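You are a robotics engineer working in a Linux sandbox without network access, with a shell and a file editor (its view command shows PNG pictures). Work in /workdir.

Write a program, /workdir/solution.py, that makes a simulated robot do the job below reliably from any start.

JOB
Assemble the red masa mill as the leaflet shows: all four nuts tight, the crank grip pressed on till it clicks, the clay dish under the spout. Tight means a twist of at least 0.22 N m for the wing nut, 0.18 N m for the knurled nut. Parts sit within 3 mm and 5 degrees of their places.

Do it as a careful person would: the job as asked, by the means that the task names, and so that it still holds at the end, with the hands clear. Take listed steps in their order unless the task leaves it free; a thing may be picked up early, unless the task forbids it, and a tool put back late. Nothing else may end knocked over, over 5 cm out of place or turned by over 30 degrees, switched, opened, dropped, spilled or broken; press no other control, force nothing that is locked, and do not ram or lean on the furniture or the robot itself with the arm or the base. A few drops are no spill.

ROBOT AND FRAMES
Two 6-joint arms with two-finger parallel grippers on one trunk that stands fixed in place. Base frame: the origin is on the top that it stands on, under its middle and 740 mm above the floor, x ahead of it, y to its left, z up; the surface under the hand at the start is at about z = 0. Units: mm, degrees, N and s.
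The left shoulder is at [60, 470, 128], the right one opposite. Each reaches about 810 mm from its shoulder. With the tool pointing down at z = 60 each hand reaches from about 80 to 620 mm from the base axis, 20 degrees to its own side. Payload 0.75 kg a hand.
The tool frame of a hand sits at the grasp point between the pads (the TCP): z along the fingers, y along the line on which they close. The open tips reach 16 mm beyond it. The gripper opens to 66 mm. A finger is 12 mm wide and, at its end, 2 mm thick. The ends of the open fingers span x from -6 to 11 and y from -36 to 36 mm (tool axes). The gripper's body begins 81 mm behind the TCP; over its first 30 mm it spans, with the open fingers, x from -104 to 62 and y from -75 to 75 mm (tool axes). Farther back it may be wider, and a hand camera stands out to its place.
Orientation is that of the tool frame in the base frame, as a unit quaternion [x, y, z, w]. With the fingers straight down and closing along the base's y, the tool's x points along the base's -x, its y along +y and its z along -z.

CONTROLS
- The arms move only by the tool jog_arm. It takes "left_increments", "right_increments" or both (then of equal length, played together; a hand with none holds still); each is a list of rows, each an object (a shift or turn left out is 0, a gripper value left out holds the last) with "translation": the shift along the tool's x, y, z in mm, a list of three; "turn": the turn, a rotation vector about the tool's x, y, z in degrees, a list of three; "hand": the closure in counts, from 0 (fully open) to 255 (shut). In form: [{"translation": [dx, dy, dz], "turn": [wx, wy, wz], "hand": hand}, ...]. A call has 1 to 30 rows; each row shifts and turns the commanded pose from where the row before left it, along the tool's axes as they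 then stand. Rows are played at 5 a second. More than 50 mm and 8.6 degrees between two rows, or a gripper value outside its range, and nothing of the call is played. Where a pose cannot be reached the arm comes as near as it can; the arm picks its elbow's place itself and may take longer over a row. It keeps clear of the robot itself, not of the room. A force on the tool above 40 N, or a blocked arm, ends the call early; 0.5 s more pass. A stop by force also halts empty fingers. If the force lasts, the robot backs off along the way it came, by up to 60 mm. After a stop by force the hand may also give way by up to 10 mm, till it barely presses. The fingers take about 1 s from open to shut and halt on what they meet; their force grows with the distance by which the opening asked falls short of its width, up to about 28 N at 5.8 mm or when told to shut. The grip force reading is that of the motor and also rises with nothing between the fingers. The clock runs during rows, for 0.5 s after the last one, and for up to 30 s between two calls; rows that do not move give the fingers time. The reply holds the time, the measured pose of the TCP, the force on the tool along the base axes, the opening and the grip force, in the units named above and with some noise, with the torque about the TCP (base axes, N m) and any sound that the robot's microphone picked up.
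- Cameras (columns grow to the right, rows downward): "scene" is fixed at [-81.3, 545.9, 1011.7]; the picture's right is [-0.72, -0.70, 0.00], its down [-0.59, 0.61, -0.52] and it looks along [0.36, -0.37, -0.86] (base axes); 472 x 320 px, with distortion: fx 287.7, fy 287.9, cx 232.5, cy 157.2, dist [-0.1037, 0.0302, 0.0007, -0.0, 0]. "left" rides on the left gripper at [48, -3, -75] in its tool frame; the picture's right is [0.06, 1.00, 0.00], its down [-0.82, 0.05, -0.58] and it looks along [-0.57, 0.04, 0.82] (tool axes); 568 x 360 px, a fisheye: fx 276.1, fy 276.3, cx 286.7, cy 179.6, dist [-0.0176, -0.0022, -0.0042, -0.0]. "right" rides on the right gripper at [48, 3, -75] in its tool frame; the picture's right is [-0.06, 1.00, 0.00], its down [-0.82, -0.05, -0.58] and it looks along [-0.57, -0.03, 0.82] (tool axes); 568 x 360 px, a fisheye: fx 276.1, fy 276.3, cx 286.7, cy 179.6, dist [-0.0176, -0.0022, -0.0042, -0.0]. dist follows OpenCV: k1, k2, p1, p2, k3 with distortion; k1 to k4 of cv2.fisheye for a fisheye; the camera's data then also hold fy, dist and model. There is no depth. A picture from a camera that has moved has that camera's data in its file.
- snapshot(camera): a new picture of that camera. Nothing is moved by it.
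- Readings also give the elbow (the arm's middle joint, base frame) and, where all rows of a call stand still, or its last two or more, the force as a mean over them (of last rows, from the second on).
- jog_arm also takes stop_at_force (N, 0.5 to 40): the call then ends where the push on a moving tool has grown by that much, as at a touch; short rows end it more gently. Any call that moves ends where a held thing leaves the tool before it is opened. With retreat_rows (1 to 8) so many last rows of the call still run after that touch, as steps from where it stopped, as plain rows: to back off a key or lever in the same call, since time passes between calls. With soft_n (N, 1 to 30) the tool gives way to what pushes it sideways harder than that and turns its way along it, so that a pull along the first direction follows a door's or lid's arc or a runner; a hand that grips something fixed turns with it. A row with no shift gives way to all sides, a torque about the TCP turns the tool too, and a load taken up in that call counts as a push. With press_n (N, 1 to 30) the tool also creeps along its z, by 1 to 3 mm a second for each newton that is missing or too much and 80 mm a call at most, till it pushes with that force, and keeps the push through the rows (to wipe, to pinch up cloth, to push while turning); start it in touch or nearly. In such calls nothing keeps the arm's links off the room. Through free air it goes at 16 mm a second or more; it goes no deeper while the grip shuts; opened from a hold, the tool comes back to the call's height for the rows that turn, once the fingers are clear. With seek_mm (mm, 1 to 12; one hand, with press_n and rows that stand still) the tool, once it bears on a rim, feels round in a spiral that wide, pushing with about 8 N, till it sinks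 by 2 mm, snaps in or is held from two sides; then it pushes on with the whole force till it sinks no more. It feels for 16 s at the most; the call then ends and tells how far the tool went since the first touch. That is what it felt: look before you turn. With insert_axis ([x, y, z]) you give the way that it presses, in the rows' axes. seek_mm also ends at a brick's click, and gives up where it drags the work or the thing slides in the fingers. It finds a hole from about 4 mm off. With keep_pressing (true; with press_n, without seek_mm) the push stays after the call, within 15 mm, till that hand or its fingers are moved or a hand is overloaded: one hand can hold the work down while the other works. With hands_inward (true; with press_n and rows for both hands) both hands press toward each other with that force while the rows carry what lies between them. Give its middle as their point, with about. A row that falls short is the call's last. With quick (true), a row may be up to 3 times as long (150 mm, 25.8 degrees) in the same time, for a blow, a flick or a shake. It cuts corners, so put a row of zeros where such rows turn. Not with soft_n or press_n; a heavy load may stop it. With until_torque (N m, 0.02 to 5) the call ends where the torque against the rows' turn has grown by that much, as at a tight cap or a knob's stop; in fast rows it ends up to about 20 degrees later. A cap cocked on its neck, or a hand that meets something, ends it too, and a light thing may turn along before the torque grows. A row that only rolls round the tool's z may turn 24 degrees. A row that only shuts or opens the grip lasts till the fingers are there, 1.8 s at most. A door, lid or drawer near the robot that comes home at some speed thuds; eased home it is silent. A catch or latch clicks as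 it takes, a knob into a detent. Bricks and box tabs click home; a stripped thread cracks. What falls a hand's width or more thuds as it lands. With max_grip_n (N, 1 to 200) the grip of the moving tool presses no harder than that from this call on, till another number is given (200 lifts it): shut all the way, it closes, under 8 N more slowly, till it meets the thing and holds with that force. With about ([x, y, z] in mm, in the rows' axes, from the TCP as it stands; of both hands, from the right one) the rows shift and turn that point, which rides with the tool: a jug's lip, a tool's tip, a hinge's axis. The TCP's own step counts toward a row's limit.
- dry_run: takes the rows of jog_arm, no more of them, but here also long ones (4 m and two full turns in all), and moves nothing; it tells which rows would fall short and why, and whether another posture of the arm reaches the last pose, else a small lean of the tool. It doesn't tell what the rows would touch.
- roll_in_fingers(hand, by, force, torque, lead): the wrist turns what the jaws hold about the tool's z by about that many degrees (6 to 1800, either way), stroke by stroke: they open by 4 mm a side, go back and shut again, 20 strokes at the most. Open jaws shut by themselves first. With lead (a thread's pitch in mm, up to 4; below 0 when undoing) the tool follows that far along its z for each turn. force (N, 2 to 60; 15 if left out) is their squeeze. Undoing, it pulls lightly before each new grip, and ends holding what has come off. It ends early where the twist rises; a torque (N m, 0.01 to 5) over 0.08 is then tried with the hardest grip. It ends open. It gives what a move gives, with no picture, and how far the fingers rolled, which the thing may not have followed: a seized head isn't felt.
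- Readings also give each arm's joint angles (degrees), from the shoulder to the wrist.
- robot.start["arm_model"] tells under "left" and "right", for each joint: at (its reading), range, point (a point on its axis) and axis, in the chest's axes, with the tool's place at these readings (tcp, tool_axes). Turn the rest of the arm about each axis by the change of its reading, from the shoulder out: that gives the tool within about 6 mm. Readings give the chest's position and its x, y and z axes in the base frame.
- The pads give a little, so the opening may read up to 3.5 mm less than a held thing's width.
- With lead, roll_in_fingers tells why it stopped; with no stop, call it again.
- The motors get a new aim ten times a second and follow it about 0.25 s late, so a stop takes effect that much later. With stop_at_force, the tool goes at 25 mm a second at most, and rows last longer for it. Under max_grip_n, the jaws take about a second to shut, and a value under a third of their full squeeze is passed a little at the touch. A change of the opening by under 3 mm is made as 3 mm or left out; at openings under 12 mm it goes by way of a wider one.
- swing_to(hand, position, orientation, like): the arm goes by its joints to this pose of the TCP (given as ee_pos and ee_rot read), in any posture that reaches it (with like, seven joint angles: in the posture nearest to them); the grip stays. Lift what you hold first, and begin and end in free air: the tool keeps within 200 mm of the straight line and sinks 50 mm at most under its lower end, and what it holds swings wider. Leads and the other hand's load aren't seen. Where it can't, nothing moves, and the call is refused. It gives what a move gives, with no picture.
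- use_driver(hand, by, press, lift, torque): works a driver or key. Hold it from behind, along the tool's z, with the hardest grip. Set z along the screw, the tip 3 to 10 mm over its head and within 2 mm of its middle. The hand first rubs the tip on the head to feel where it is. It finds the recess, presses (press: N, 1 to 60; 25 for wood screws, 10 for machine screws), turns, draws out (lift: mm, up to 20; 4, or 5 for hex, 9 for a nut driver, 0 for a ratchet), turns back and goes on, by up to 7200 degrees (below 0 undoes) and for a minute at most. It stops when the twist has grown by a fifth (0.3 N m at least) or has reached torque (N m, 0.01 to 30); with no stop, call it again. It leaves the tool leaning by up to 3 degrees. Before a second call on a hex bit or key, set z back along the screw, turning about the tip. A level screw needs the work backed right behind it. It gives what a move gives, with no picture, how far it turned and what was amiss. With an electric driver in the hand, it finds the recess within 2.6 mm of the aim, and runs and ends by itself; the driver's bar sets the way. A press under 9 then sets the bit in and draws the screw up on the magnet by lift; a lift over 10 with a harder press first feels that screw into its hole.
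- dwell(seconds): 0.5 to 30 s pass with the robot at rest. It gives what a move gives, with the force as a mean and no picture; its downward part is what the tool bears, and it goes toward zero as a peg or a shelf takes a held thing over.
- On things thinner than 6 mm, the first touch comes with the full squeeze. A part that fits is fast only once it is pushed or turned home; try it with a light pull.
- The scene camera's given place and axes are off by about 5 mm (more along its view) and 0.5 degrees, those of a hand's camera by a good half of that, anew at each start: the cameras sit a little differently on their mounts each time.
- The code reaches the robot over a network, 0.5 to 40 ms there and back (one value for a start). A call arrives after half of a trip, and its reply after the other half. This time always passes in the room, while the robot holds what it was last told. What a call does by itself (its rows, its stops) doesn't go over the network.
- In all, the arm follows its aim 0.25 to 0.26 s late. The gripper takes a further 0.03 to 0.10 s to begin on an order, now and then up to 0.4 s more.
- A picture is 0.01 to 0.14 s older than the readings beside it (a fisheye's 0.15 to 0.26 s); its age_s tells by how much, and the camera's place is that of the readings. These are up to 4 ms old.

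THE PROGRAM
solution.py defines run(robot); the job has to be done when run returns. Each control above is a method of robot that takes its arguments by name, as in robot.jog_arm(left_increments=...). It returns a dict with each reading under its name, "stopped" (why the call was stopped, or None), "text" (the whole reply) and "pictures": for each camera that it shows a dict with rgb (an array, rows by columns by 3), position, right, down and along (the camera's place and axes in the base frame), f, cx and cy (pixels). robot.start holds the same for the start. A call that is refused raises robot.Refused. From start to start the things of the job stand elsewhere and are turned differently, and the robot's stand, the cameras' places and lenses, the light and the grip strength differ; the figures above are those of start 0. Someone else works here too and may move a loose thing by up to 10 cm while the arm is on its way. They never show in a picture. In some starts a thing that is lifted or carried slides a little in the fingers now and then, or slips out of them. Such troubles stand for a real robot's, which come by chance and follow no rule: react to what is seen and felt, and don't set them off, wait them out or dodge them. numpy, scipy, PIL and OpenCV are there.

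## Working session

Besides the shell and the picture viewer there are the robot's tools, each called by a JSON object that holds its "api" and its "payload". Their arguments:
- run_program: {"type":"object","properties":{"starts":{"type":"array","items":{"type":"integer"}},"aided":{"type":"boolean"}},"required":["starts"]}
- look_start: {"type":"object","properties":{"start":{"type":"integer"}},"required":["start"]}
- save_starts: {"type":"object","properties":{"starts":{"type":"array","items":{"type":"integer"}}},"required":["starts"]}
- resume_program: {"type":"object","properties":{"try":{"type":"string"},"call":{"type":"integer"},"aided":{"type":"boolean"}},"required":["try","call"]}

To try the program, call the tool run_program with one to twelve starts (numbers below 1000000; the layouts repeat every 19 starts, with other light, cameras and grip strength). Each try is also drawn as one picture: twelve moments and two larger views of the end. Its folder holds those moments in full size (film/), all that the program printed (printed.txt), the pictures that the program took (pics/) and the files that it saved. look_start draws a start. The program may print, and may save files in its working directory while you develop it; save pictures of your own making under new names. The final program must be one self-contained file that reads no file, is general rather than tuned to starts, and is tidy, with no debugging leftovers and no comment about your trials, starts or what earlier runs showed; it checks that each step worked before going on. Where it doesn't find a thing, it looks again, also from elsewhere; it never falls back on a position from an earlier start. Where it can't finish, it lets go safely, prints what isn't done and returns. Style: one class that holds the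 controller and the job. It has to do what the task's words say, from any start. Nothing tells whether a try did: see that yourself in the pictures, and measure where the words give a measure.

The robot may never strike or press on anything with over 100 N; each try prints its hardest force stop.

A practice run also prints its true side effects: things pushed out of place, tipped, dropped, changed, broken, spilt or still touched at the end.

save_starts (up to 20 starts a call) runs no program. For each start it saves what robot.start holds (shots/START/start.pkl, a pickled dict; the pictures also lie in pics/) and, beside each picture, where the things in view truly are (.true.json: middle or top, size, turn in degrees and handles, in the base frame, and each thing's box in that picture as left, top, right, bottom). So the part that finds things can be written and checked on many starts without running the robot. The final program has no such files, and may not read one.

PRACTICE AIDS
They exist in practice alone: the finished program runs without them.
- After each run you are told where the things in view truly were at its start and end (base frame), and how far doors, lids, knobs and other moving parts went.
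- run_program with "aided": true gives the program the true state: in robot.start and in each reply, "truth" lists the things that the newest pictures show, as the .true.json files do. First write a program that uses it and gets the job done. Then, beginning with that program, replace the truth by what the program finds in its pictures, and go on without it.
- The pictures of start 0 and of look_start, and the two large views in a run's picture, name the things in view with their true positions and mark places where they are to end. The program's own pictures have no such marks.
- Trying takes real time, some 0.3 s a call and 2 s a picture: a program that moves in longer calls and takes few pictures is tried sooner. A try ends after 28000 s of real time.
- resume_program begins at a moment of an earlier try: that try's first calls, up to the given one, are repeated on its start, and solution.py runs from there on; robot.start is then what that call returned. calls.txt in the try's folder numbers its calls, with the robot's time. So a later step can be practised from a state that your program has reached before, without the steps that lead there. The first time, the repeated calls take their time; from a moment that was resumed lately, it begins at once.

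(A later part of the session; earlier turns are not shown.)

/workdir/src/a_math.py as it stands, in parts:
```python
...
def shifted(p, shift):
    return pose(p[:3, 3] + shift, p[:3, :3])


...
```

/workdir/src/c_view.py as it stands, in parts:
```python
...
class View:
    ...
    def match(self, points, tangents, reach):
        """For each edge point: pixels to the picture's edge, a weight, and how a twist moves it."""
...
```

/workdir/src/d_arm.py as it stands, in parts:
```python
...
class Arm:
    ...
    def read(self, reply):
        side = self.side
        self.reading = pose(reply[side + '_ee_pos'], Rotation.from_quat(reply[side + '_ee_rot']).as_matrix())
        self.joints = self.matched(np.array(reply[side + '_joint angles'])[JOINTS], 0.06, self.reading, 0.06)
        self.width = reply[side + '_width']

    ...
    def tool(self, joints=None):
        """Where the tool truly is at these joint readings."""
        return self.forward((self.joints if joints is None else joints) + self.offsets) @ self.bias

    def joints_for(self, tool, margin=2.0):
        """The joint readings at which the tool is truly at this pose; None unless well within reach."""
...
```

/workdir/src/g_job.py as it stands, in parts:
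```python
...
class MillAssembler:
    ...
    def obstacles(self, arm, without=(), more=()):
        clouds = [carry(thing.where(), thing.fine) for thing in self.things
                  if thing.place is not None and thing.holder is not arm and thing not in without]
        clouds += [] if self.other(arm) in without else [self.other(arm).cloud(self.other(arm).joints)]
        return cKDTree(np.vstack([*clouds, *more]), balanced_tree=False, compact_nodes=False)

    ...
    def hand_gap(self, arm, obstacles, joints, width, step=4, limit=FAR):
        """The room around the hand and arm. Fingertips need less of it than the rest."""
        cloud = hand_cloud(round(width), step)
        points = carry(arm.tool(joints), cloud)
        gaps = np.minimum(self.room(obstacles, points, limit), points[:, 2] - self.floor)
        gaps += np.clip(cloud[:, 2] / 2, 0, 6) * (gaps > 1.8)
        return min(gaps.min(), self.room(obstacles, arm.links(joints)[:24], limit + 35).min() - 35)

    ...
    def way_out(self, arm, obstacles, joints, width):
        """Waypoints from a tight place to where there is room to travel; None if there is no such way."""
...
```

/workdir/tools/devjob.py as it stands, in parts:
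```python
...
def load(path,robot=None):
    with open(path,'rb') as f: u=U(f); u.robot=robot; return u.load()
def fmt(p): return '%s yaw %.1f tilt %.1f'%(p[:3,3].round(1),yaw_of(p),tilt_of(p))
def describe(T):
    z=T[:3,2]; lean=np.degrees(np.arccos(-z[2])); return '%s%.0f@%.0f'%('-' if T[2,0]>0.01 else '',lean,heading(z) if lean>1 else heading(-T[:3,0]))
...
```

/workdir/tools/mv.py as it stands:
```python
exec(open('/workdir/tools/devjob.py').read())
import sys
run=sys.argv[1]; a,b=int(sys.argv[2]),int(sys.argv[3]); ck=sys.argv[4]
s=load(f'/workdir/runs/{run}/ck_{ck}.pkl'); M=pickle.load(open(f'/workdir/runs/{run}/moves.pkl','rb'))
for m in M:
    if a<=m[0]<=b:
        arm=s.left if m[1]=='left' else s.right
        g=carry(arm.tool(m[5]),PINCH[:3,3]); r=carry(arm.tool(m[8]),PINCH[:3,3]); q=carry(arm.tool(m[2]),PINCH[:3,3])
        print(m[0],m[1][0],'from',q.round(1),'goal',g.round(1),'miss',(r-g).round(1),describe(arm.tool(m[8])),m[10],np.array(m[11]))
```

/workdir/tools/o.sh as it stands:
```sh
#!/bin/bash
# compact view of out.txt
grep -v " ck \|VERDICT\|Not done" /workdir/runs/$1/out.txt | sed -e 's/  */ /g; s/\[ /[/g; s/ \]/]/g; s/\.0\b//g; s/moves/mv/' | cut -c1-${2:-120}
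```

```bash
cd /workdir; for s in 19 22 25 28 30; do echo == $s; tools/o.sh 060_start$s 170 | sed -n '/knurled nut \[/,$p' | head -16; done; echo; tools/o.sh 060_start27 170 | tail -22 | head -14
```

```text
== 19
[1046 1738s] knurled nut [298. -14.] l 2.7 20@-15 -> 20@-45 drop 0 
[1071 1782s] gate 9.3 mv 9 7>6 [0.7 1. 6.2 0. -0.4 0.2]
[1072 1783s] down 3 [0.8 1. 6. -0. -0.3 0.2] [-3.3, 4.7, 3.2]
[1076 1785s] ratings [71 67 57]
[1076 1785s] inspect [-0. -0. 5. 0. -0. 0.] [([396, 88], [227, 244], -117, 1)]
Trouble: the left hand met something as it turned
[1114 1852s] RECOVER {'put_back': False} [(34.7, None), (6.5, None)]
Trouble: the left hand met something as it turned
[1163 1924s] RECOVER {'put_back': True} [(33.2, None), (6.8, None)]
Trouble: the left hand met something as it turned
[1220 2020s] RECOVER {'put_back': False} [(33.2, None), (6.8, None)]
Trouble: the left hand met something as it turned
[1324 2248s] RECOVER {'put_back': True} [(32.9, None), (6.8, None)]
Trouble: the left hand met something as it turned
[1403 2444s] RECOVER {'giving_up': True} [(32.9, None), (6.8, None)]
== 22
[1052 1698s] knurled nut [318. -50.] l 2.7 20@-15 -> 20@-47 drop 0 
[1100 1802s] gate 9.3 mv 31 7>7 7>7 7>7 7>7 7>7 7>7 7>6 6>6 [-0.6 0.5 6.2 -0.2 -0.5 -0.1]
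[1101 1803s] down 3 [-0.5 0.3 6.5 -0.2 -0.5 -0.1] [-2.4, 2.9, 1]
[1105 1805s] ratings [50 50 48]
[1105 1805s] inspect [0. -0. 5. 0. 0. 0.] []
[1201 1988s] twist 0.33 by 91 w 27.6
[1209 1997s] twist 0.36 by 35 w 26
[1216 2002s] crank grip [286. 17.] l 5.9 30@75 -> 29@-63 drop 0 
[1242 2044s] gate 20.6 mv 10 [-0.3 -0.3 13.2 -0.2 0.4 0.3]
[1243 2045s] down 4 [0.2 -0.9 3.9 -0.2 0.1 0.3] [3.8, -6.2, 1]
[1248 2050s] down -2 [-0.1 -0.6 -0.5 0.1 -0. 0.] [4, -6.4, 3.5]
[1252 2052s] ratings [56 57 26]
[1252 2052s] inspect [0. 0. 0. 0. 0. 0.] []
[1264 2070s] SOUND jog_arm heard: snap ['heard']
[1266 2074s] dish [386. -307.] r 4.4 20@-59 -> 20@107 drop 0 
[1302 2119s] ratings [48 56 27]
== 25
[948 1620s] knurled nut [317. -42.] l 2.9 20@-15 -> 19@-46 drop 0 
[1151 2079s] gate 9.3 mv 174 10>7 7>7 7>7 7>7 11>10 10>7 7>7 7>7 11>10 10>7 7>7 7>7 [1.4 2.8 14.8 0. -0.3 0.3]
Trouble: the knurled nut does not go in
[1151 2079s] RECOVER {'put_back': False} [(26, 'knurled nut'), (66, None)]
[1186 2147s] gate 9.3 mv 25 7>7 7>7 7>6 6>7 9>6 6>7 7>6 [1.2 0.2 6.2 -0.3 -0.9 0.]
[1187 2148s] down 3 [1.8 0.1 6.4 -0.2 -0.4 0.] [-2.9, 2.6, -0.6]
[1191 2151s] ratings [60 55 47]
[1191 2151s] inspect [0. 0. 5. -0. 0. 0.] [([396, 90], [227, 244], -83, 1)]
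[1290 2337s] twist 0.34 by 103 w 27.6
[1297 2346s] twist 0.38 by 37 w 26
[1304 2351s] crank grip [351. -94.] l 3.9 30@-15 -> 30@-64 drop 0 
[1329 2388s] gate 20.6 mv 9 [0.9 1. 16.2 0.2 -0.2 0.]
[1330 2389s] down 4 [0.2 0.5 5. 0.2 0. 0.1] [5.3, -6.1, 2.7]
[1335 2394s] down -2 [0.6 0.6 -0.7 0.1 -0.1 -0.] [4.9, -5.2, 3]
[1339 2396s] ratings [64 64 37]
[1339 2396s] inspect [0. 0. 0. 0. 0. 0.] [([396, -21], [212, 255], -130, 1)]
== 28
[1075 1787s] knurled nut [313. 19.] l 5.1 40@45 -> 40@-48 drop 0 
[1153 1956s] gate 9.3 mv 57 7>7 7>7 7>7 7>7 7>7 7>7 7>7 7>7 7>6 6>6 9>6 6>6 [0.3 0. 6.2 0.3 -0.3 0.1]
[1154 1957s] down 3 [0.2 0.2 6.2 0.2 -0.3 0.2] [-3, 4.7, 4.7]
[1158 1960s] ratings [53 51 22]
[1158 1960s] inspect [0. -0. 5. 0. 0. 0.] []
Trouble: the left hand met something as it turned
[1275 2232s] RECOVER {'put_back': False} [(33.9, None), (6.4, None)]
Trouble: the left hand met something as it turned
[1399 2538s] RECOVER {'put_back': True} [(33.9, None), (6.7, None)]
Trouble: the left hand met something as it turned
[1504 2780s] RECOVER {'put_back': False} [(33.3, None), (6.7, None)]
Trouble: the left hand met something as it turned
[1591 2996s] RECOVER {'put_back': True} [(34.5, None), (6.7, None)]
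Trouble: the left hand met something as it turned
[1633 3063s] RECOVER {'giving_up': True} [(33.3, None), (6.7, None)]
== 30
[1002 1640s] knurled nut [314. 24.] l 5.2 40@45 -> 40@-47 drop 0 
[1203 2105s] gate 9.3 mv 168 7>7 7>7 7>7 7>7 11>8 8>7 7>8 8>8 11>8 8>7 7>7 7>7 [1.8 2.3 10.3 -0.1 0. -0.]
Trouble: the knurled nut does not go in
[1203 2105s] RECOVER {'put_back': False} [(25.7, 'knurled nut'), (66, None)]
[1289 2278s] gate 9.3 mv 72 7>7 7>7 7>7 7>7 7>7 7>7 9>7 7>7 7>7 7>7 7>7 7>6 [-1.1 1. 6.2 0.4 -0.6 0.1]
[1290 2279s] down 3 [-0.9 0.8 6.3 0.3 -0.3 0.1] [-1.6, 2.5, -0.1]
[1294 2281s] ratings [64 60 33]
[1294 2281s] inspect [0. -0. 5. 0. 0. 0.] [([396, 88], [227, 244], 169, 1)]
[1385 2452s] twist 0.28 by 214 w 25.7
[1413 2480s] twist 0.24 by 214 w 25.7
[1420 2488s] twist 0.37 by 14 w 27.1
[1428 2496s] twist 0.40 by 18 w 27.1
[1435 2501s] crank grip [365. -114.] l 3.7 40@-30 -> 38@-47 drop 0 
[1455 2533s] gate 20.6 mv 2 [-0.4 0. 15.4 0.1 -0.1 -0.2]
[1456 2534s] down 4 [-0.5 -0.4 4.3 0.2 0. -0.4] [3, -5.8, 1.9]
[1460 2538s] down -2 [0.4 -0.4 -0.3 0.2 -0. -0.] [2.9, -5.1, 2.3]

[43 80s] bronze bush [288. -91.] l 2.3 10@-60 -> 10@-16 drop 0 
[68 145s] gate 12 mv 7 [-0.3 -0.2 5.1 -0.3 -0.1 -0.]
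[69 146s] down -2 [-0.4 -0.6 1.7 -0.5 0.1 -0.2] [-1.6, 1.2, 13.5]
Trouble: the left hand finds no way out
[70 147s] RECOVER {'put_back': False} [(37.2, None), (66, None)]
Trouble: no hand can bring the bronze bush to its place
[75 152s] RECOVER {'put_back': True} [(47.7, None), (66, None)]
Trouble: no hand can bring the bronze bush to its place
[79 159s] RECOVER {'put_back': False} [(57.9, None), (66, None)]
Trouble: no hand can bring the bronze bush to its place
[83 167s] RECOVER {'put_back': True} [(65.8, None), (66, None)]
Trouble: no hand can bring the bronze bush to its place
[87 174s] RECOVER {'giving_up': True} [(65.8, None), (66, None)]
```

```bash
cd /workdir; ls runs/060_start27/; cat > tools/t1.py <<'E'
exec(open('/workdir/tools/devjob.py').read())
run='060_start27'
s=load(f'/workdir/runs/{run}/ck_02.pkl'); M=pickle.load(open(f'/workdir/runs/{run}/moves.pkl','rb'))
m=[m for m in M if m[1]=='left'][-1]; print(m[0]); arm=s.left
print(arm.joints.round(1),m[8].round(1),describe(arm.tool()),arm.tool()[:3,3].round(1),s.right.tool()[:3,3].round())
ob=s.obstacles(arm); ob2=s.obstacles(arm,[s.right]); st=arm.tool()
for way in (-st[:3,2],UP):
    for d in range(0,150,6):
        j=arm.joints_for(shifted(st,way*d),0)
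        print(d,None if j is None else (round(s.hand_gap(arm,ob,j,37.2),1),round(s.hand_gap(arm,ob2,j,37.2),1)),end='; ')
    print()
E
python tools/t1.py
```

```text
calls.txt
ck_01.pkl
ck_02.pkl
ck_03.pkl
film
film.png
fits
log.txt
moves.pkl
out.txt
pics
printed.txt
solution.py
92
[48.  27.7 74.4 -1.9 72.7 35.9] [ 13.4 -30.9 108.5   3.9  84.2   0.8] 9@-13 [404.1  90.9 104.5] [330. -29. 208.]
0 (np.float64(19.4), np.float64(19.4)); 6 (np.float64(20.6), np.float64(20.6)); 12 (np.float64(22.8), np.float64(22.8)); 18 (np.float64(22.8), np.float64(22.8)); 24 (np.float64(23.9), np.float64(23.9)); 30 (np.float64(26.4), np.float64(26.4)); 36 (np.float64(29.8), np.float64(29.8)); 42 (np.float64(34.0), np.float64(34.0)); 48 (np.float64(38.7), np.float64(38.7)); 54 (np.float64(40.0), np.float64(40.0)); 60 (np.float64(40.0), np.float64(40.0)); 66 (np.float64(40.0), np.float64(40.0)); 72 (np.float64(40.0), np.float64(40.0)); 78 (np.float64(40.0), np.float64(40.0)); 84 (np.float64(40.0), np.float64(40.0)); 90 (np.float64(40.0), np.float64(40.0)); 96 (np.float64(40.0), np.float64(40.0)); 102 (np.float64(40.0), np.float64(40.0)); 108 (np.float64(40.0), np.float64(40.0)); 114 (np.float64(40.0), np.float64(40.0)); 120 (np.float64(40.0), np.float64(40.0)); 126 (np.float64(40.0), np.float64(40.0)); 132 (np.float64(37.7), np.float64(40.0)); 138 (np.float64(35.2), np.float64(40.0)); 144 (np.float64(33.7), np.float64(40.0)); 
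0 (np.float64(19.4), np.float64(19.4)); 6 (np.float64(20.6), np.float64(20.6)); 12 (np.float64(22.8), np.float64(22.8)); 18 (np.float64(22.8), np.float64(22.8)); 24 (np.float64(23.9), np.float64(23.9)); 30 (np.float64(26.4), np.float64(26.4)); 36 (np.float64(29.8), np.float64(29.8)); 42 (np.float64(34.0), np.float64(34.0)); 48 (np.float64(38.7), np.float64(38.7)); 54 (np.float64(40.0), np.float64(40.0)); 60 (np.float64(40.0), np.float64(40.0)); 66 (np.float64(40.0), np.float64(40.0)); 72 (np.float64(40.0), np.float64(40.0)); 78 (np.float64(40.0), np.float64(40.0)); 84 (np.float64(40.0), np.float64(40.0)); 90 (np.float64(40.0), np.float64(40.0)); 96 (np.float64(40.0), np.float64(40.0)); 102 (np.float64(40.0), np.float64(40.0)); 108 (np.float64(40.0), np.float64(40.0)); 114 (np.float64(40.0), np.float64(40.0)); 120 (np.float64(40.0), np.float64(40.0)); 126 (np.float64(40.0), np.float64(40.0)); 132 (np.float64(40.0), np.float64(40.0)); 138 (np.float64(40.0), np.float64(40.0)); 144 (np.float64(40.0), np.float64(40.0)); 
```

```bash
cd /workdir; cat > tools/t1.py <<'E'
exec(open('/workdir/tools/devjob.py').read())
run='060_start27'
s=load(f'/workdir/runs/{run}/ck_02.pkl'); M=pickle.load(open(f'/workdir/runs/{run}/moves.pkl','rb'))
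arm=s.left
for a in s.arms: a.joints=[m for m in M if m[1]==a.side and m[0]<=70][-1][8]
print(describe(arm.tool()),arm.tool()[:3,3].round(1),s.right.tool()[:3,3].round())
ob=s.obstacles(arm); ob2=s.obstacles(arm,[s.right]); st=arm.tool()
for way in (-st[:3,2],UP):
    for d in range(0,80,6):
        j=arm.joints_for(shifted(st,way*d),0)
        print(d,None if j is None else '%.1f/%.1f'%(s.hand_gap(arm,ob,j,37.2),s.hand_gap(arm,ob2,j,37.2)),end='; ')
    print()
print(s.way_out(arm,ob,arm.joints,37.2) is None)
E
python tools/t1.py
```

```text
9@-14 [403.4  86.6  79.8] [330. -31. 205.]
0 6.7/6.7; 6 8.3/8.3; 12 10.2/10.2; 18 15.8/15.8; 24 21.6/21.6; 30 24.4/24.4; 36 26.6/26.6; 42 27.2/27.2; 48 27.9/27.9; 54 29.9/29.9; 60 32.9/32.9; 66 36.6/36.6; 72 40.0/40.0; 78 40.0/40.0; 
0 6.7/6.7; 6 8.2/8.2; 12 10.4/10.4; 18 16.0/16.0; 24 21.9/21.9; 30 24.5/24.5; 36 26.7/26.7; 42 27.0/27.0; 48 27.8/27.8; 54 29.8/29.8; 60 32.7/32.7; 66 36.5/36.5; 72 40.0/40.0; 78 40.0/40.0; 
False
```

```bash
cd /workdir; grep -E "^\[(6[0-9]|7[0-6]) " runs/060_start27/log.txt | cut -c1-200; sed -n 66,78p runs/060_start27/calls.txt | cut -c1-200; python tools/mv.py 060_start27 54 76 02
```

```text
[65 142s] fit 64 l mill OK sup 0.49 n 538 sur 1.1 d [-0.1 -0.4  0.2 -0.  -0.  -0.1] dist 171
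[65 142s] fit 65 r mill OK sup 0.54 n 583 sur 1.6 d [ 0.2 -0.2 -0.4  0.2 -0.  -0. ] dist 321
[65 142s] fit 64 l bronze bush OK sup 0.74 n 162 sur 0.2 d [-0.3  0.2  0.6 -0.3  0.1  0. ] dist 110
[65 142s] fit 65 r bronze bush OK sup 0.63 n 42 sur 0.3 d [ 0.1  0.1  0.1 -0.  -0.1 -0. ] dist 279
[68 145s]   lower 5 [ 0.3  0.1 16.  -0.2  0.   0.1] -> [-0.3 -0.2  5.1 -0.3 -0.1 -0. ] [ 1.5 -1.2  0.8]
[68 145s] #  gate 12 moves 7  [-0.3 -0.2  5.1 -0.3 -0.1 -0. ]
[69 146s]   lower -2.0 [-0.3 -0.2  5.1 -0.3 -0.1 -0. ] -> [-0.4 -0.6  1.7 -0.5  0.1 -0.2] [-1.6  1.2 13.5]
[69 146s] #  down -2  [-0.4 -0.6  1.7 -0.5  0.1 -0.2] [-1.6, 1.2, 13.5]
[70 147s] #  RECOVER {'put_back': False} [(37.2, None), (66.0, None)]
[71 148s] swing_to None {} 
[74 151s] swing_to None {} 
[75 152s] #  RECOVER {'put_back': True} [(47.7, None), (66.0, None)]
[76 157s] swing_to None {} 
66 143.1 s jog_arm
67 144.0 s jog_arm
68 145.3 s jog_arm
69 146.5 s jog_arm
70 147.4 s jog_arm
71 148.2 s swing_to
72 149.2 s jog_arm
73 150.2 s jog_arm
74 150.9 s swing_to
75 151.6 s jog_arm
76 156.7 s swing_to
77 157.7 s jog_arm
78 158.4 s swing_to
54 l from [290.  -94.   20.2] goal [290.  -94.   44.2] miss [ 0.2  0.9 -1.1] 10@-60 bronze bush [-0.8  0.2 -2.6]
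56 l from [290.2 -93.6  43.1] goal [399.4  88.9  96.1] miss [ 2.6  2.3 -0.1] 8@-12 bronze bush [ 4.  -4.4 -0.2]
57 r from [ 311.1 -403.4  281.3] goal [332.1 -28.8 195.5] miss [ 0.6  2.5 -2.4] 45@59 None [-1.8 -2.8 -0.9]
60 l from [402.2  91.4  96.6] goal [400.8  88.3  82.9] miss [-1.3 -0.1 -1.1] 9@-13 bronze bush [ 0.2 -0.8  0.7]
61 l from [399.5  88.2  81.8] goal [400.7  88.4  82.9] miss [-0.  -1.3  0.4] 9@-14 bronze bush [-0.5  0.6 -2.1]
62 l from [400.7  87.1  83.3] goal [400.8  88.4  82.9] miss [-0.9  0.9  0.6] 8@-11 bronze bush [-0.1  0.6 -0.9]
63 l from [400.   89.3  83.5] goal [400.7  88.3  82.9] miss [ 0.2  0.7 -0.5] 8@-12 bronze bush [-0.9  1.7  0. ]
66 l from [400.9  88.8  82.4] goal [400.9  88.   81.6] miss [0.4 0.5 0.3] 9@-12 bronze bush [-0.6  0.3  0.5]
67 l from [401.3  88.4  81.9] goal [401.   88.   81.6] miss [0.2 0.3 0. ] 9@-12 bronze bush [-0.6  1.6 -0.1]
68 l from [401.1  88.3  81.6] goal [401.   87.9  70.6] miss [-0.2 -0.3  0.1] 9@-12 bronze bush [ 1.5 -1.2  0.8]
69 l from [400.8  87.7  70.7] goal [401.   87.9  63.6] miss [ 0.  -0.6  3.7] 9@-14 bronze bush [-1.6  1.2 13.5]
73 l from [402.8  91.8  67.9] goal [400.2  92.2  85.7] miss [0.  0.6 1.1] 9@-11 None [-0.4  0.4 -2. ]
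```

```bash
cd /workdir; cat > tools/t1.py <<'E'
exec(open('/workdir/tools/devjob.py').read())
run='060_start27'
s=load(f'/workdir/runs/{run}/ck_02.pkl'); M=pickle.load(open(f'/workdir/runs/{run}/moves.pkl','rb'))
arm=s.left
for a in s.arms: a.joints=[m for m in M if m[1]==a.side and m[0]<=70][-1][8]
arm.joints=[m for m in M if m[0]==73][0][2]
print(fmt(s.named['bronze bush'].place))
print(describe(arm.tool()),arm.tool()[:3,3].round(1),s.right.tool()[:3,3].round())
ob=s.obstacles(arm); ob2=s.obstacles(arm,[s.right]); st=arm.tool()
for way in (-st[:3,2],UP):
    for d in range(0,80,6):
        j=arm.joints_for(shifted(st,way*d),0)
        print(d,None if j is None else '%.1f/%.1f'%(s.hand_gap(arm,ob,j,37.2),s.hand_gap(arm,ob2,j,37.2)),end='; ')
    print()
print(s.way_out(arm,ob,arm.joints,37.2) is None)
E
python tools/t1.py
```

```text
[397.6  89.1  49. ] yaw 44.5 tilt 0.0
9@-10 [405.2  90.9  80.4] [330. -31. 205.]
0 0.8/0.8; 6 1.2/1.2; 12 9.8/9.8; 18 15.7/15.7; 24 20.0/20.0; 30 21.4/21.4; 36 23.5/23.5; 42 23.7/23.7; 48 24.9/24.9; 54 27.5/27.5; 60 31.0/31.0; 66 35.2/35.2; 72 39.8/39.8; 78 40.0/40.0; 
0 0.8/0.8; 6 0.4/0.4; 12 10.1/10.1; 18 16.0/16.0; 24 20.0/20.0; 30 21.4/21.4; 36 23.2/23.2; 42 23.3/23.3; 48 24.5/24.5; 54 27.1/27.1; 60 30.6/30.6; 66 34.8/34.8; 72 39.5/39.5; 78 40.0/40.0; 
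False
```

```bash
cd /workdir; for f in runs/060*/out.txt runs/05[5-8]*/out.txt; do grep -A3 "ratings" $f | grep -E "ratings|inspect|Trouble" | awk -v f=$f '/ratings/{n++; s=s" "$0; next} {if(n>1) print f, s, $0; n=0; s=""}' | sed -e 's/  */ /g' | cut -c1-260; done; for s in 22 25 30; do grep -E " ck (1[0-9]|20|2[5-9]|30)" runs/060_start$s/out.txt | awk '{printf "%s:%s/%s ", $4,$2,$10}'; echo; done; grep -E "stroke" runs/060_start22/log.txt | cut -c1-100 | sed -n 1,70p
```

```text
runs/060_start21/out.txt [97 219s] ratings [46 67 64] [100 223s] ratings [29 31 33] [102 227s] ratings [30 35 27] [102 227s] inspect [0. 0. 0. 0. 0. 0.] [([397.0, 90.0], [46.0, 95.0], -69.0, 59)]
runs/060_start21/out.txt [137 274s] ratings [ 9 10 7] [139 278s] ratings [1 2 4] [141 283s] ratings [10 12 13] Trouble: the spindle does not show on its seat
runs/060_start29/out.txt [957 1634s] ratings [40 59 63] [959 1639s] ratings [23 64 64] [961 1644s] ratings [20 35 39] Trouble: the bridge hangs over its seat
runs/058_start12/out.txt [1051 1866s] ratings [19 22 26] [1055 1873s] ratings [8 6 8] [1057 1877s] ratings [25 28 13] Trouble: the knurled nut does not show on its seat
runs/058_start24/out.txt [364 599s] ratings [15 14 11] [367 607s] ratings [7 2 2] [369 611s] ratings [16 7 7] Trouble: the wing nut does not show on its seat
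10:613s]/673 11:654s]/729 12:751s]/831 13:850s]/940 14:922s]/998 15:1007s]/1104 16:1073s]/1195 17:1259s]/1475 18:1291s]/1506 19:1349s]/1588 20:1379s]/1619 25:1698s]/1977 26:1805s]/2162 27:2002s]/2815 28:2052s]/2922 29:2074s]/2962 30:2119s]/3042 
10:604s]/681 11:650s]/738 12:747s]/845 13:840s]/963 14:945s]/1063 15:1024s]/1175 16:1099s]/1282 17:1150s]/1339 18:1215s]/1444 19:1251s]/1488 20:1289s]/1528 25:1620s]/1974 26:2151s]/3379 27:2351s]/4189 28:2396s]/4295 29:2420s]/4350 30:2467s]/4451 
10:617s]/693 11:669s]/754 12:764s]/853 13:865s]/954 14:955s]/1038 15:1052s]/1155 16:1146s]/1277 17:1209s]/1350 18:1237s]/1392 19:1318s]/1526 20:1353s]/1584 25:1640s]/2212 26:2281s]/5160 27:2501s]/6252 28:2540s]/6338 29:2565s]/6396 30:2608s]/6489 
[449 686s] stroke 18 T 0.01 by 58 q6 -65 w 18.6 [ 4.7 -5.7  2. ]
[451 692s] stroke 18 T 0.02 by 214 q6 -64 w 18.0 [ 0.1 -3.   0.3]
[453 698s] stroke 18 T 0.01 by 213 q6 -64 w 18.6 [ 0.2  0.  -0.9]
[455 704s] stroke 18 T 0.04 by 213 q6 -64 w 19.8 [ 1.4 -3.5  3. ]
[457 711s] stroke 18 T 0.06 by 213 q6 -64 w 18.0 [ 3.  -4.   2.3]
[459 717s] stroke 18 T 0.05 by 213 q6 -64 w 18.3 [ 1.9 -2.8  1.6]
[461 724s] stroke 18 T 0.00 by 214 q6 -64 w 19.5 [-5.6  2.1 -1.4]
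[463 730s] stroke 18 T 0.00 by 214 q6 -64 w 18.3 [-6.   3.2 -2.8]
[465 736s] stroke 18 T 0.01 by 213 q6 -64 w 18.0 [-4.6  1.  -2.2]
[467 743s] stroke 18 T 0.02 by 214 q6 -64 w 18.6 [-2.7  0.3  0.8]
[469 749s] stroke 18 T 0.03 by 214 q6 -64 w 19.8 [-1.5 -0.7  1. ]
[482 779s] stroke 18 T 0.02 by 75 q6 -165 w 18.6 [0.5 0.  1.2]
[484 786s] stroke 18 T 0.02 by 213 q6 -164 w 18.3 [ 1.1 -0.2  1.5]
[486 793s] stroke 18 T 0.04 by 213 q6 -164 w 18.6 [1.5 0.5 1.3]
[488 799s] stroke 18 T 0.05 by 214 q6 -164 w 17.7 [ 0.9  1.3 -0.4]
[492 807s] stroke 18 T 0.04 by 213 q6 -164 w 18.3 [ 0.4  4.7 -0.8]
[496 815s] stroke 18 T 0.02 by 213 q6 -164 w 18.3 [-0.3  2.7  0.4]
[498 822s] stroke 18 T 0.03 by 214 q6 -165 w 19.2 [-0.3  1.6  0.3]
[500 830s] stroke 18 T 0.04 by 214 q6 -165 w 19.5 [0.5 0.3 0.4]
[502 836s] stroke 18 T 0.03 by 213 q6 -164 w 18.3 [0.6 3.5 0.6]
[504 842s] stroke 18 T 0.03 by 213 q6 -164 w 18.3 [-0.5  3.5 -0.6]
[506 848s] stroke 18 T 0.06 by 213 q6 -164 w 18.6 [-1.1  3.8  0.7]
[517 877s] stroke 18 T 0.05 by 147 q6 -134 w 18.6 [ 3.4 -5.6  1.6]
[519 883s] stroke 18 T 0.00 by 213 q6 -134 w 16.7 [ 4.8 -4.9  4.6]
[522 891s] stroke 18 T 0.07 by 213 q6 -134 w 17.4 [ 2.4 -2.2  2.5]
[524 898s] stroke 18 T 0.14 by 213 q6 -134 w 20.1 [10.9 -8.5  0.4]
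[540 919s] stroke 18 T 0.26 by 211 q6 -132 w 18.3 [16.6 -6.1 -1.3]
[558 955s] stroke 0 T 0.09 by 81 q6 -104 w 13.0 [ 3.2 -2.3  8. ]
[568 972s] stroke 0 T 0.11 by 201 q6 -103 w 13.0 [ 8.9 -7.9 11.7]
[577 986s] stroke 0 T 0.16 by 158 q6 -103 w 13.0 [-0.3  0.6 10. ]
[593 1004s] stroke 0 T 0.53 by 46 q6 54 w 13.9 [ 0.8 -1.4 -5.9]
[606 1037s] stroke 0 T 0.17 by 206 q6 -163 w 13.6 [-12.6   9.2  13.2]
[615 1054s] stroke 0 T 0.24 by 162 q6 -163 w 13.6 [-5.4  6.6 11.9]
[627 1070s] stroke 0 T 0.54 by 94 q6 -48 w 15.2 [-4.1  4.8 13. ]
[643 1100s] stroke 0 T 0.17 by 115 q6 -164 w 13.6 [ 4.4 -2.9  9.2]
[653 1116s] stroke 0 T 0.10 by 179 q6 -164 w 12.7 [ 3.6 -5.8 -0.3]
[663 1134s] stroke 0 T 0.12 by 201 q6 -163 w 12.7 [ 3.8 -2.7  3.3]
[673 1151s] stroke 0 T 0.19 by 201 q6 -163 w 12.7 [ 1.7 -1.9  8.4]
[682 1168s] stroke 0 T 0.24 by 201 q6 -163 w 12.7 [-3.   4.6 10.6]
[694 1189s] stroke 0 T 0.17 by 200 q6 -163 w 12.7 [-2.9  4.6 10.2]
[708 1211s] stroke 0 T 0.19 by 201 q6 -163 w 12.7 [ 1.2  1.  10. ]
[719 1230s] stroke 0 T 0.21 by 200 q6 -163 w 12.7 [-4.1  6.3 11. ]
[742 1256s] stroke 0 T 0.51 by 119 q6 -84 w 15.5 [2.6 1.5 8.6]
[761 1289s] stroke 0 T 0.61 by 35 q6 62 w 13.3 [-0.5 -2.3  0.4]
[788 1329s] stroke 0 T 0.54 by 33 q6 -52 w 17.1 [-2.8  4.1 15.9]
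[805 1346s] stroke 0 T 0.52 by 20 q6 -41 w 15.5 [-3.7  5.2 16.3]
[824 1376s] stroke 0 T 0.54 by 26 q6 -74 w 14.9 [-3.5  6.5 10.8]
[1135 1853s] stroke 0 T 0.06 by 214 q6 -164 w 25.7 [ 1.2 -0.9  5.3]
[1140 1865s] stroke 0 T 0.04 by 213 q6 -164 w 26.0 [ 0.8 -0.1  2.5]
[1145 1878s] stroke 0 T 0.05 by 213 q6 -164 w 25.7 [-0.6  1.3  1.4]
[1150 1890s] stroke 0 T 0.09 by 213 q6 -164 w 26.0 [ 4.3 -4.6  9.9]
[1155 1903s] stroke 0 T 0.03 by 213 q6 -164 w 26.0 [0.3 0.1 1.1]
[1161 1917s] stroke 0 T 0.03 by 213 q6 -164 w 25.7 [ 4.2 -5.6  6.2]
[1166 1929s] stroke 0 T 0.02 by 213 q6 -164 w 26.0 [ 1.7 -3.1  6.2]
[1171 1942s] stroke 0 T 0.09 by 213 q6 -164 w 26.0 [ 2.4 -3.7 -0.4]
[1176 1955s] stroke 0 T 0.08 by 213 q6 -164 w 26.0 [ 1.7 -2.5  8. ]
[1182 1970s] stroke 0 T 0.15 by 212 q6 -163 w 26.0 [ 2.2 -1.1  0.4]
[1201 1988s] stroke 0 T 0.33 by 91 q6 -42 w 27.6 [-3.1  2.   5.5]
[1209 1997s] stroke 0 T 0.36 by 35 q6 15 w 26.0 [-2.2  2.7  2. ]
```

```bash
cd /workdir; ls runs/060_start23/pics | grep png | tr '\n' ' ' | cut -c1-900; echo; grep -n snapshot runs/060_start23/calls.txt | cut -d: -f2 | awk '{printf "%s ",$1}' | cut -c1-400; echo; ls runs/060_start22/pics | grep -c png;  grep -c snapshot runs/060_start22/calls.txt; cat > tools/st2.py <<'E'
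import glob,re,collections,numpy as np
D=collections.defaultdict(list)
for f in sorted(glob.glob('/workdir/runs/060*/log.txt')):
    L=open(f).read().split('\n'); held=None
    for i,l in enumerate(L):
        m=re.match(r'\[\d+ \d+s\] # ([a-z ]+?) \[.*\] ([lr]) ',l)
        if m: part,side=m.groups(); held=False
        if '] held ' in l: held=True
        if '#  down' in l: held=False
        m=re.match(r'\[\d+ \d+s\] fit \d+ ([lr]) ([a-z ]+?) (OK|REJ) sup (\S+)',l)
        if m and held and m.group(2)==part and 'start23' not in f: D[part,'near' if m.group(1)==side else 'far'].append(float(m.group(4)))
for k in sorted(D): print(k,len(D[k]),np.percentile(D[k],[0,10,50,90]).round(2))
E
python tools/st2.py
```

```text
000_left.png 000_right.png 000_scene.png 006_right.png 008_right.png 010_right.png 013_right.png 015_right.png 019_left.png 022_left.png 024_left.png 027_left.png 029_left.png 032_left.png 035_left.png 038_left.png 042_left.png 045_left.png 049_right.png 051_right.png 054_right.png 056_right.png 062_left.png 069_left.png 074_left.png 075_right.png 078_left.png 079_right.png 099_left.png 100_right.png 106_right.png 113_right.png 119_right.png 120_left.png 129_right.png 130_left.png 178_right.png 179_left.png 224_right.png 225_left.png 271_right.png 272_left.png 316_right.png 317_left.png 356_left.png 357_right.png 358_scene.png 

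5 7 9 11 13 16 18 20 22 24 26 28 30 33 35 38 40 42 44 48 54 58 59 61 62 79 80 85 92 97 98 106 107 149 150 191 192 234 235 277 278 312 313 314 

215
212
('bridge', 'far') 12 [0.43 0.46 0.55 0.6 ]
('bridge', 'near') 12 [0.56 0.59 0.62 0.65]
('bronze bush', 'far') 16 [0.45 0.49 0.54 0.66]
('bronze bush', 'near') 18 [0.66 0.68 0.72 0.79]
('crank', 'far') 15 [0.42 0.43 0.49 0.56]
('crank', 'near') 20 [0.38 0.43 0.47 0.64]
('crank grip', 'far') 6 [0.49 0.5  0.54 0.56]
('crank grip', 'near') 6 [0.48 0.5  0.55 0.59]
('dish', 'far') 9 [0.33 0.39 0.45 0.5 ]
('dish', 'near') 9 [0.39 0.4  0.5  0.55]
('gasket', 'far') 7 [0.64 0.65 0.72 0.75]
('gasket', 'near') 7 [0.51 0.55 0.7  0.81]
('grinding plate', 'far') 21 [0.4  0.41 0.49 0.56]
('grinding plate', 'near') 21 [0.58 0.62 0.66 0.71]
('hopper', 'far') 12 [0.39 0.4  0.5  0.58]
('hopper', 'near') 12 [0.4  0.4  0.47 0.52]
('knurled nut', 'far') 27 [0.55 0.64 0.73 0.86]
('knurled nut', 'near') 27 [0.4  0.41 0.47 0.51]
('nylon bush', 'far') 20 [0.46 0.47 0.56 0.67]
('nylon bush', 'near') 20 [0.55 0.58 0.64 0.67]
('spindle', 'far') 16 [0.1  0.24 0.42 0.51]
('spindle', 'near') 16 [0.46 0.56 0.66 0.74]
('upper plate', 'far') 19 [0.35 0.38 0.5  0.58]
('upper plate', 'near') 20 [0.54 0.56 0.63 0.72]
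('washer', 'far') 10 [0.15 0.27 0.42 0.5 ]
('washer', 'near') 10 [0.55 0.55 0.58 0.65]
('wing nut', 'far') 38 [0.16 0.29 0.48 0.67]
('wing nut', 'near') 38 [0.26 0.39 0.51 0.58]
('wiper', 'far') 22 [0.32 0.36 0.43 0.51]
('wiper', 'near') 22 [0.31 0.37 0.47 0.58]
('worm', 'far') 21 [0.19 0.34 0.46 0.56]
('worm', 'near') 21 [0.48 0.49 0.57 0.66]
```

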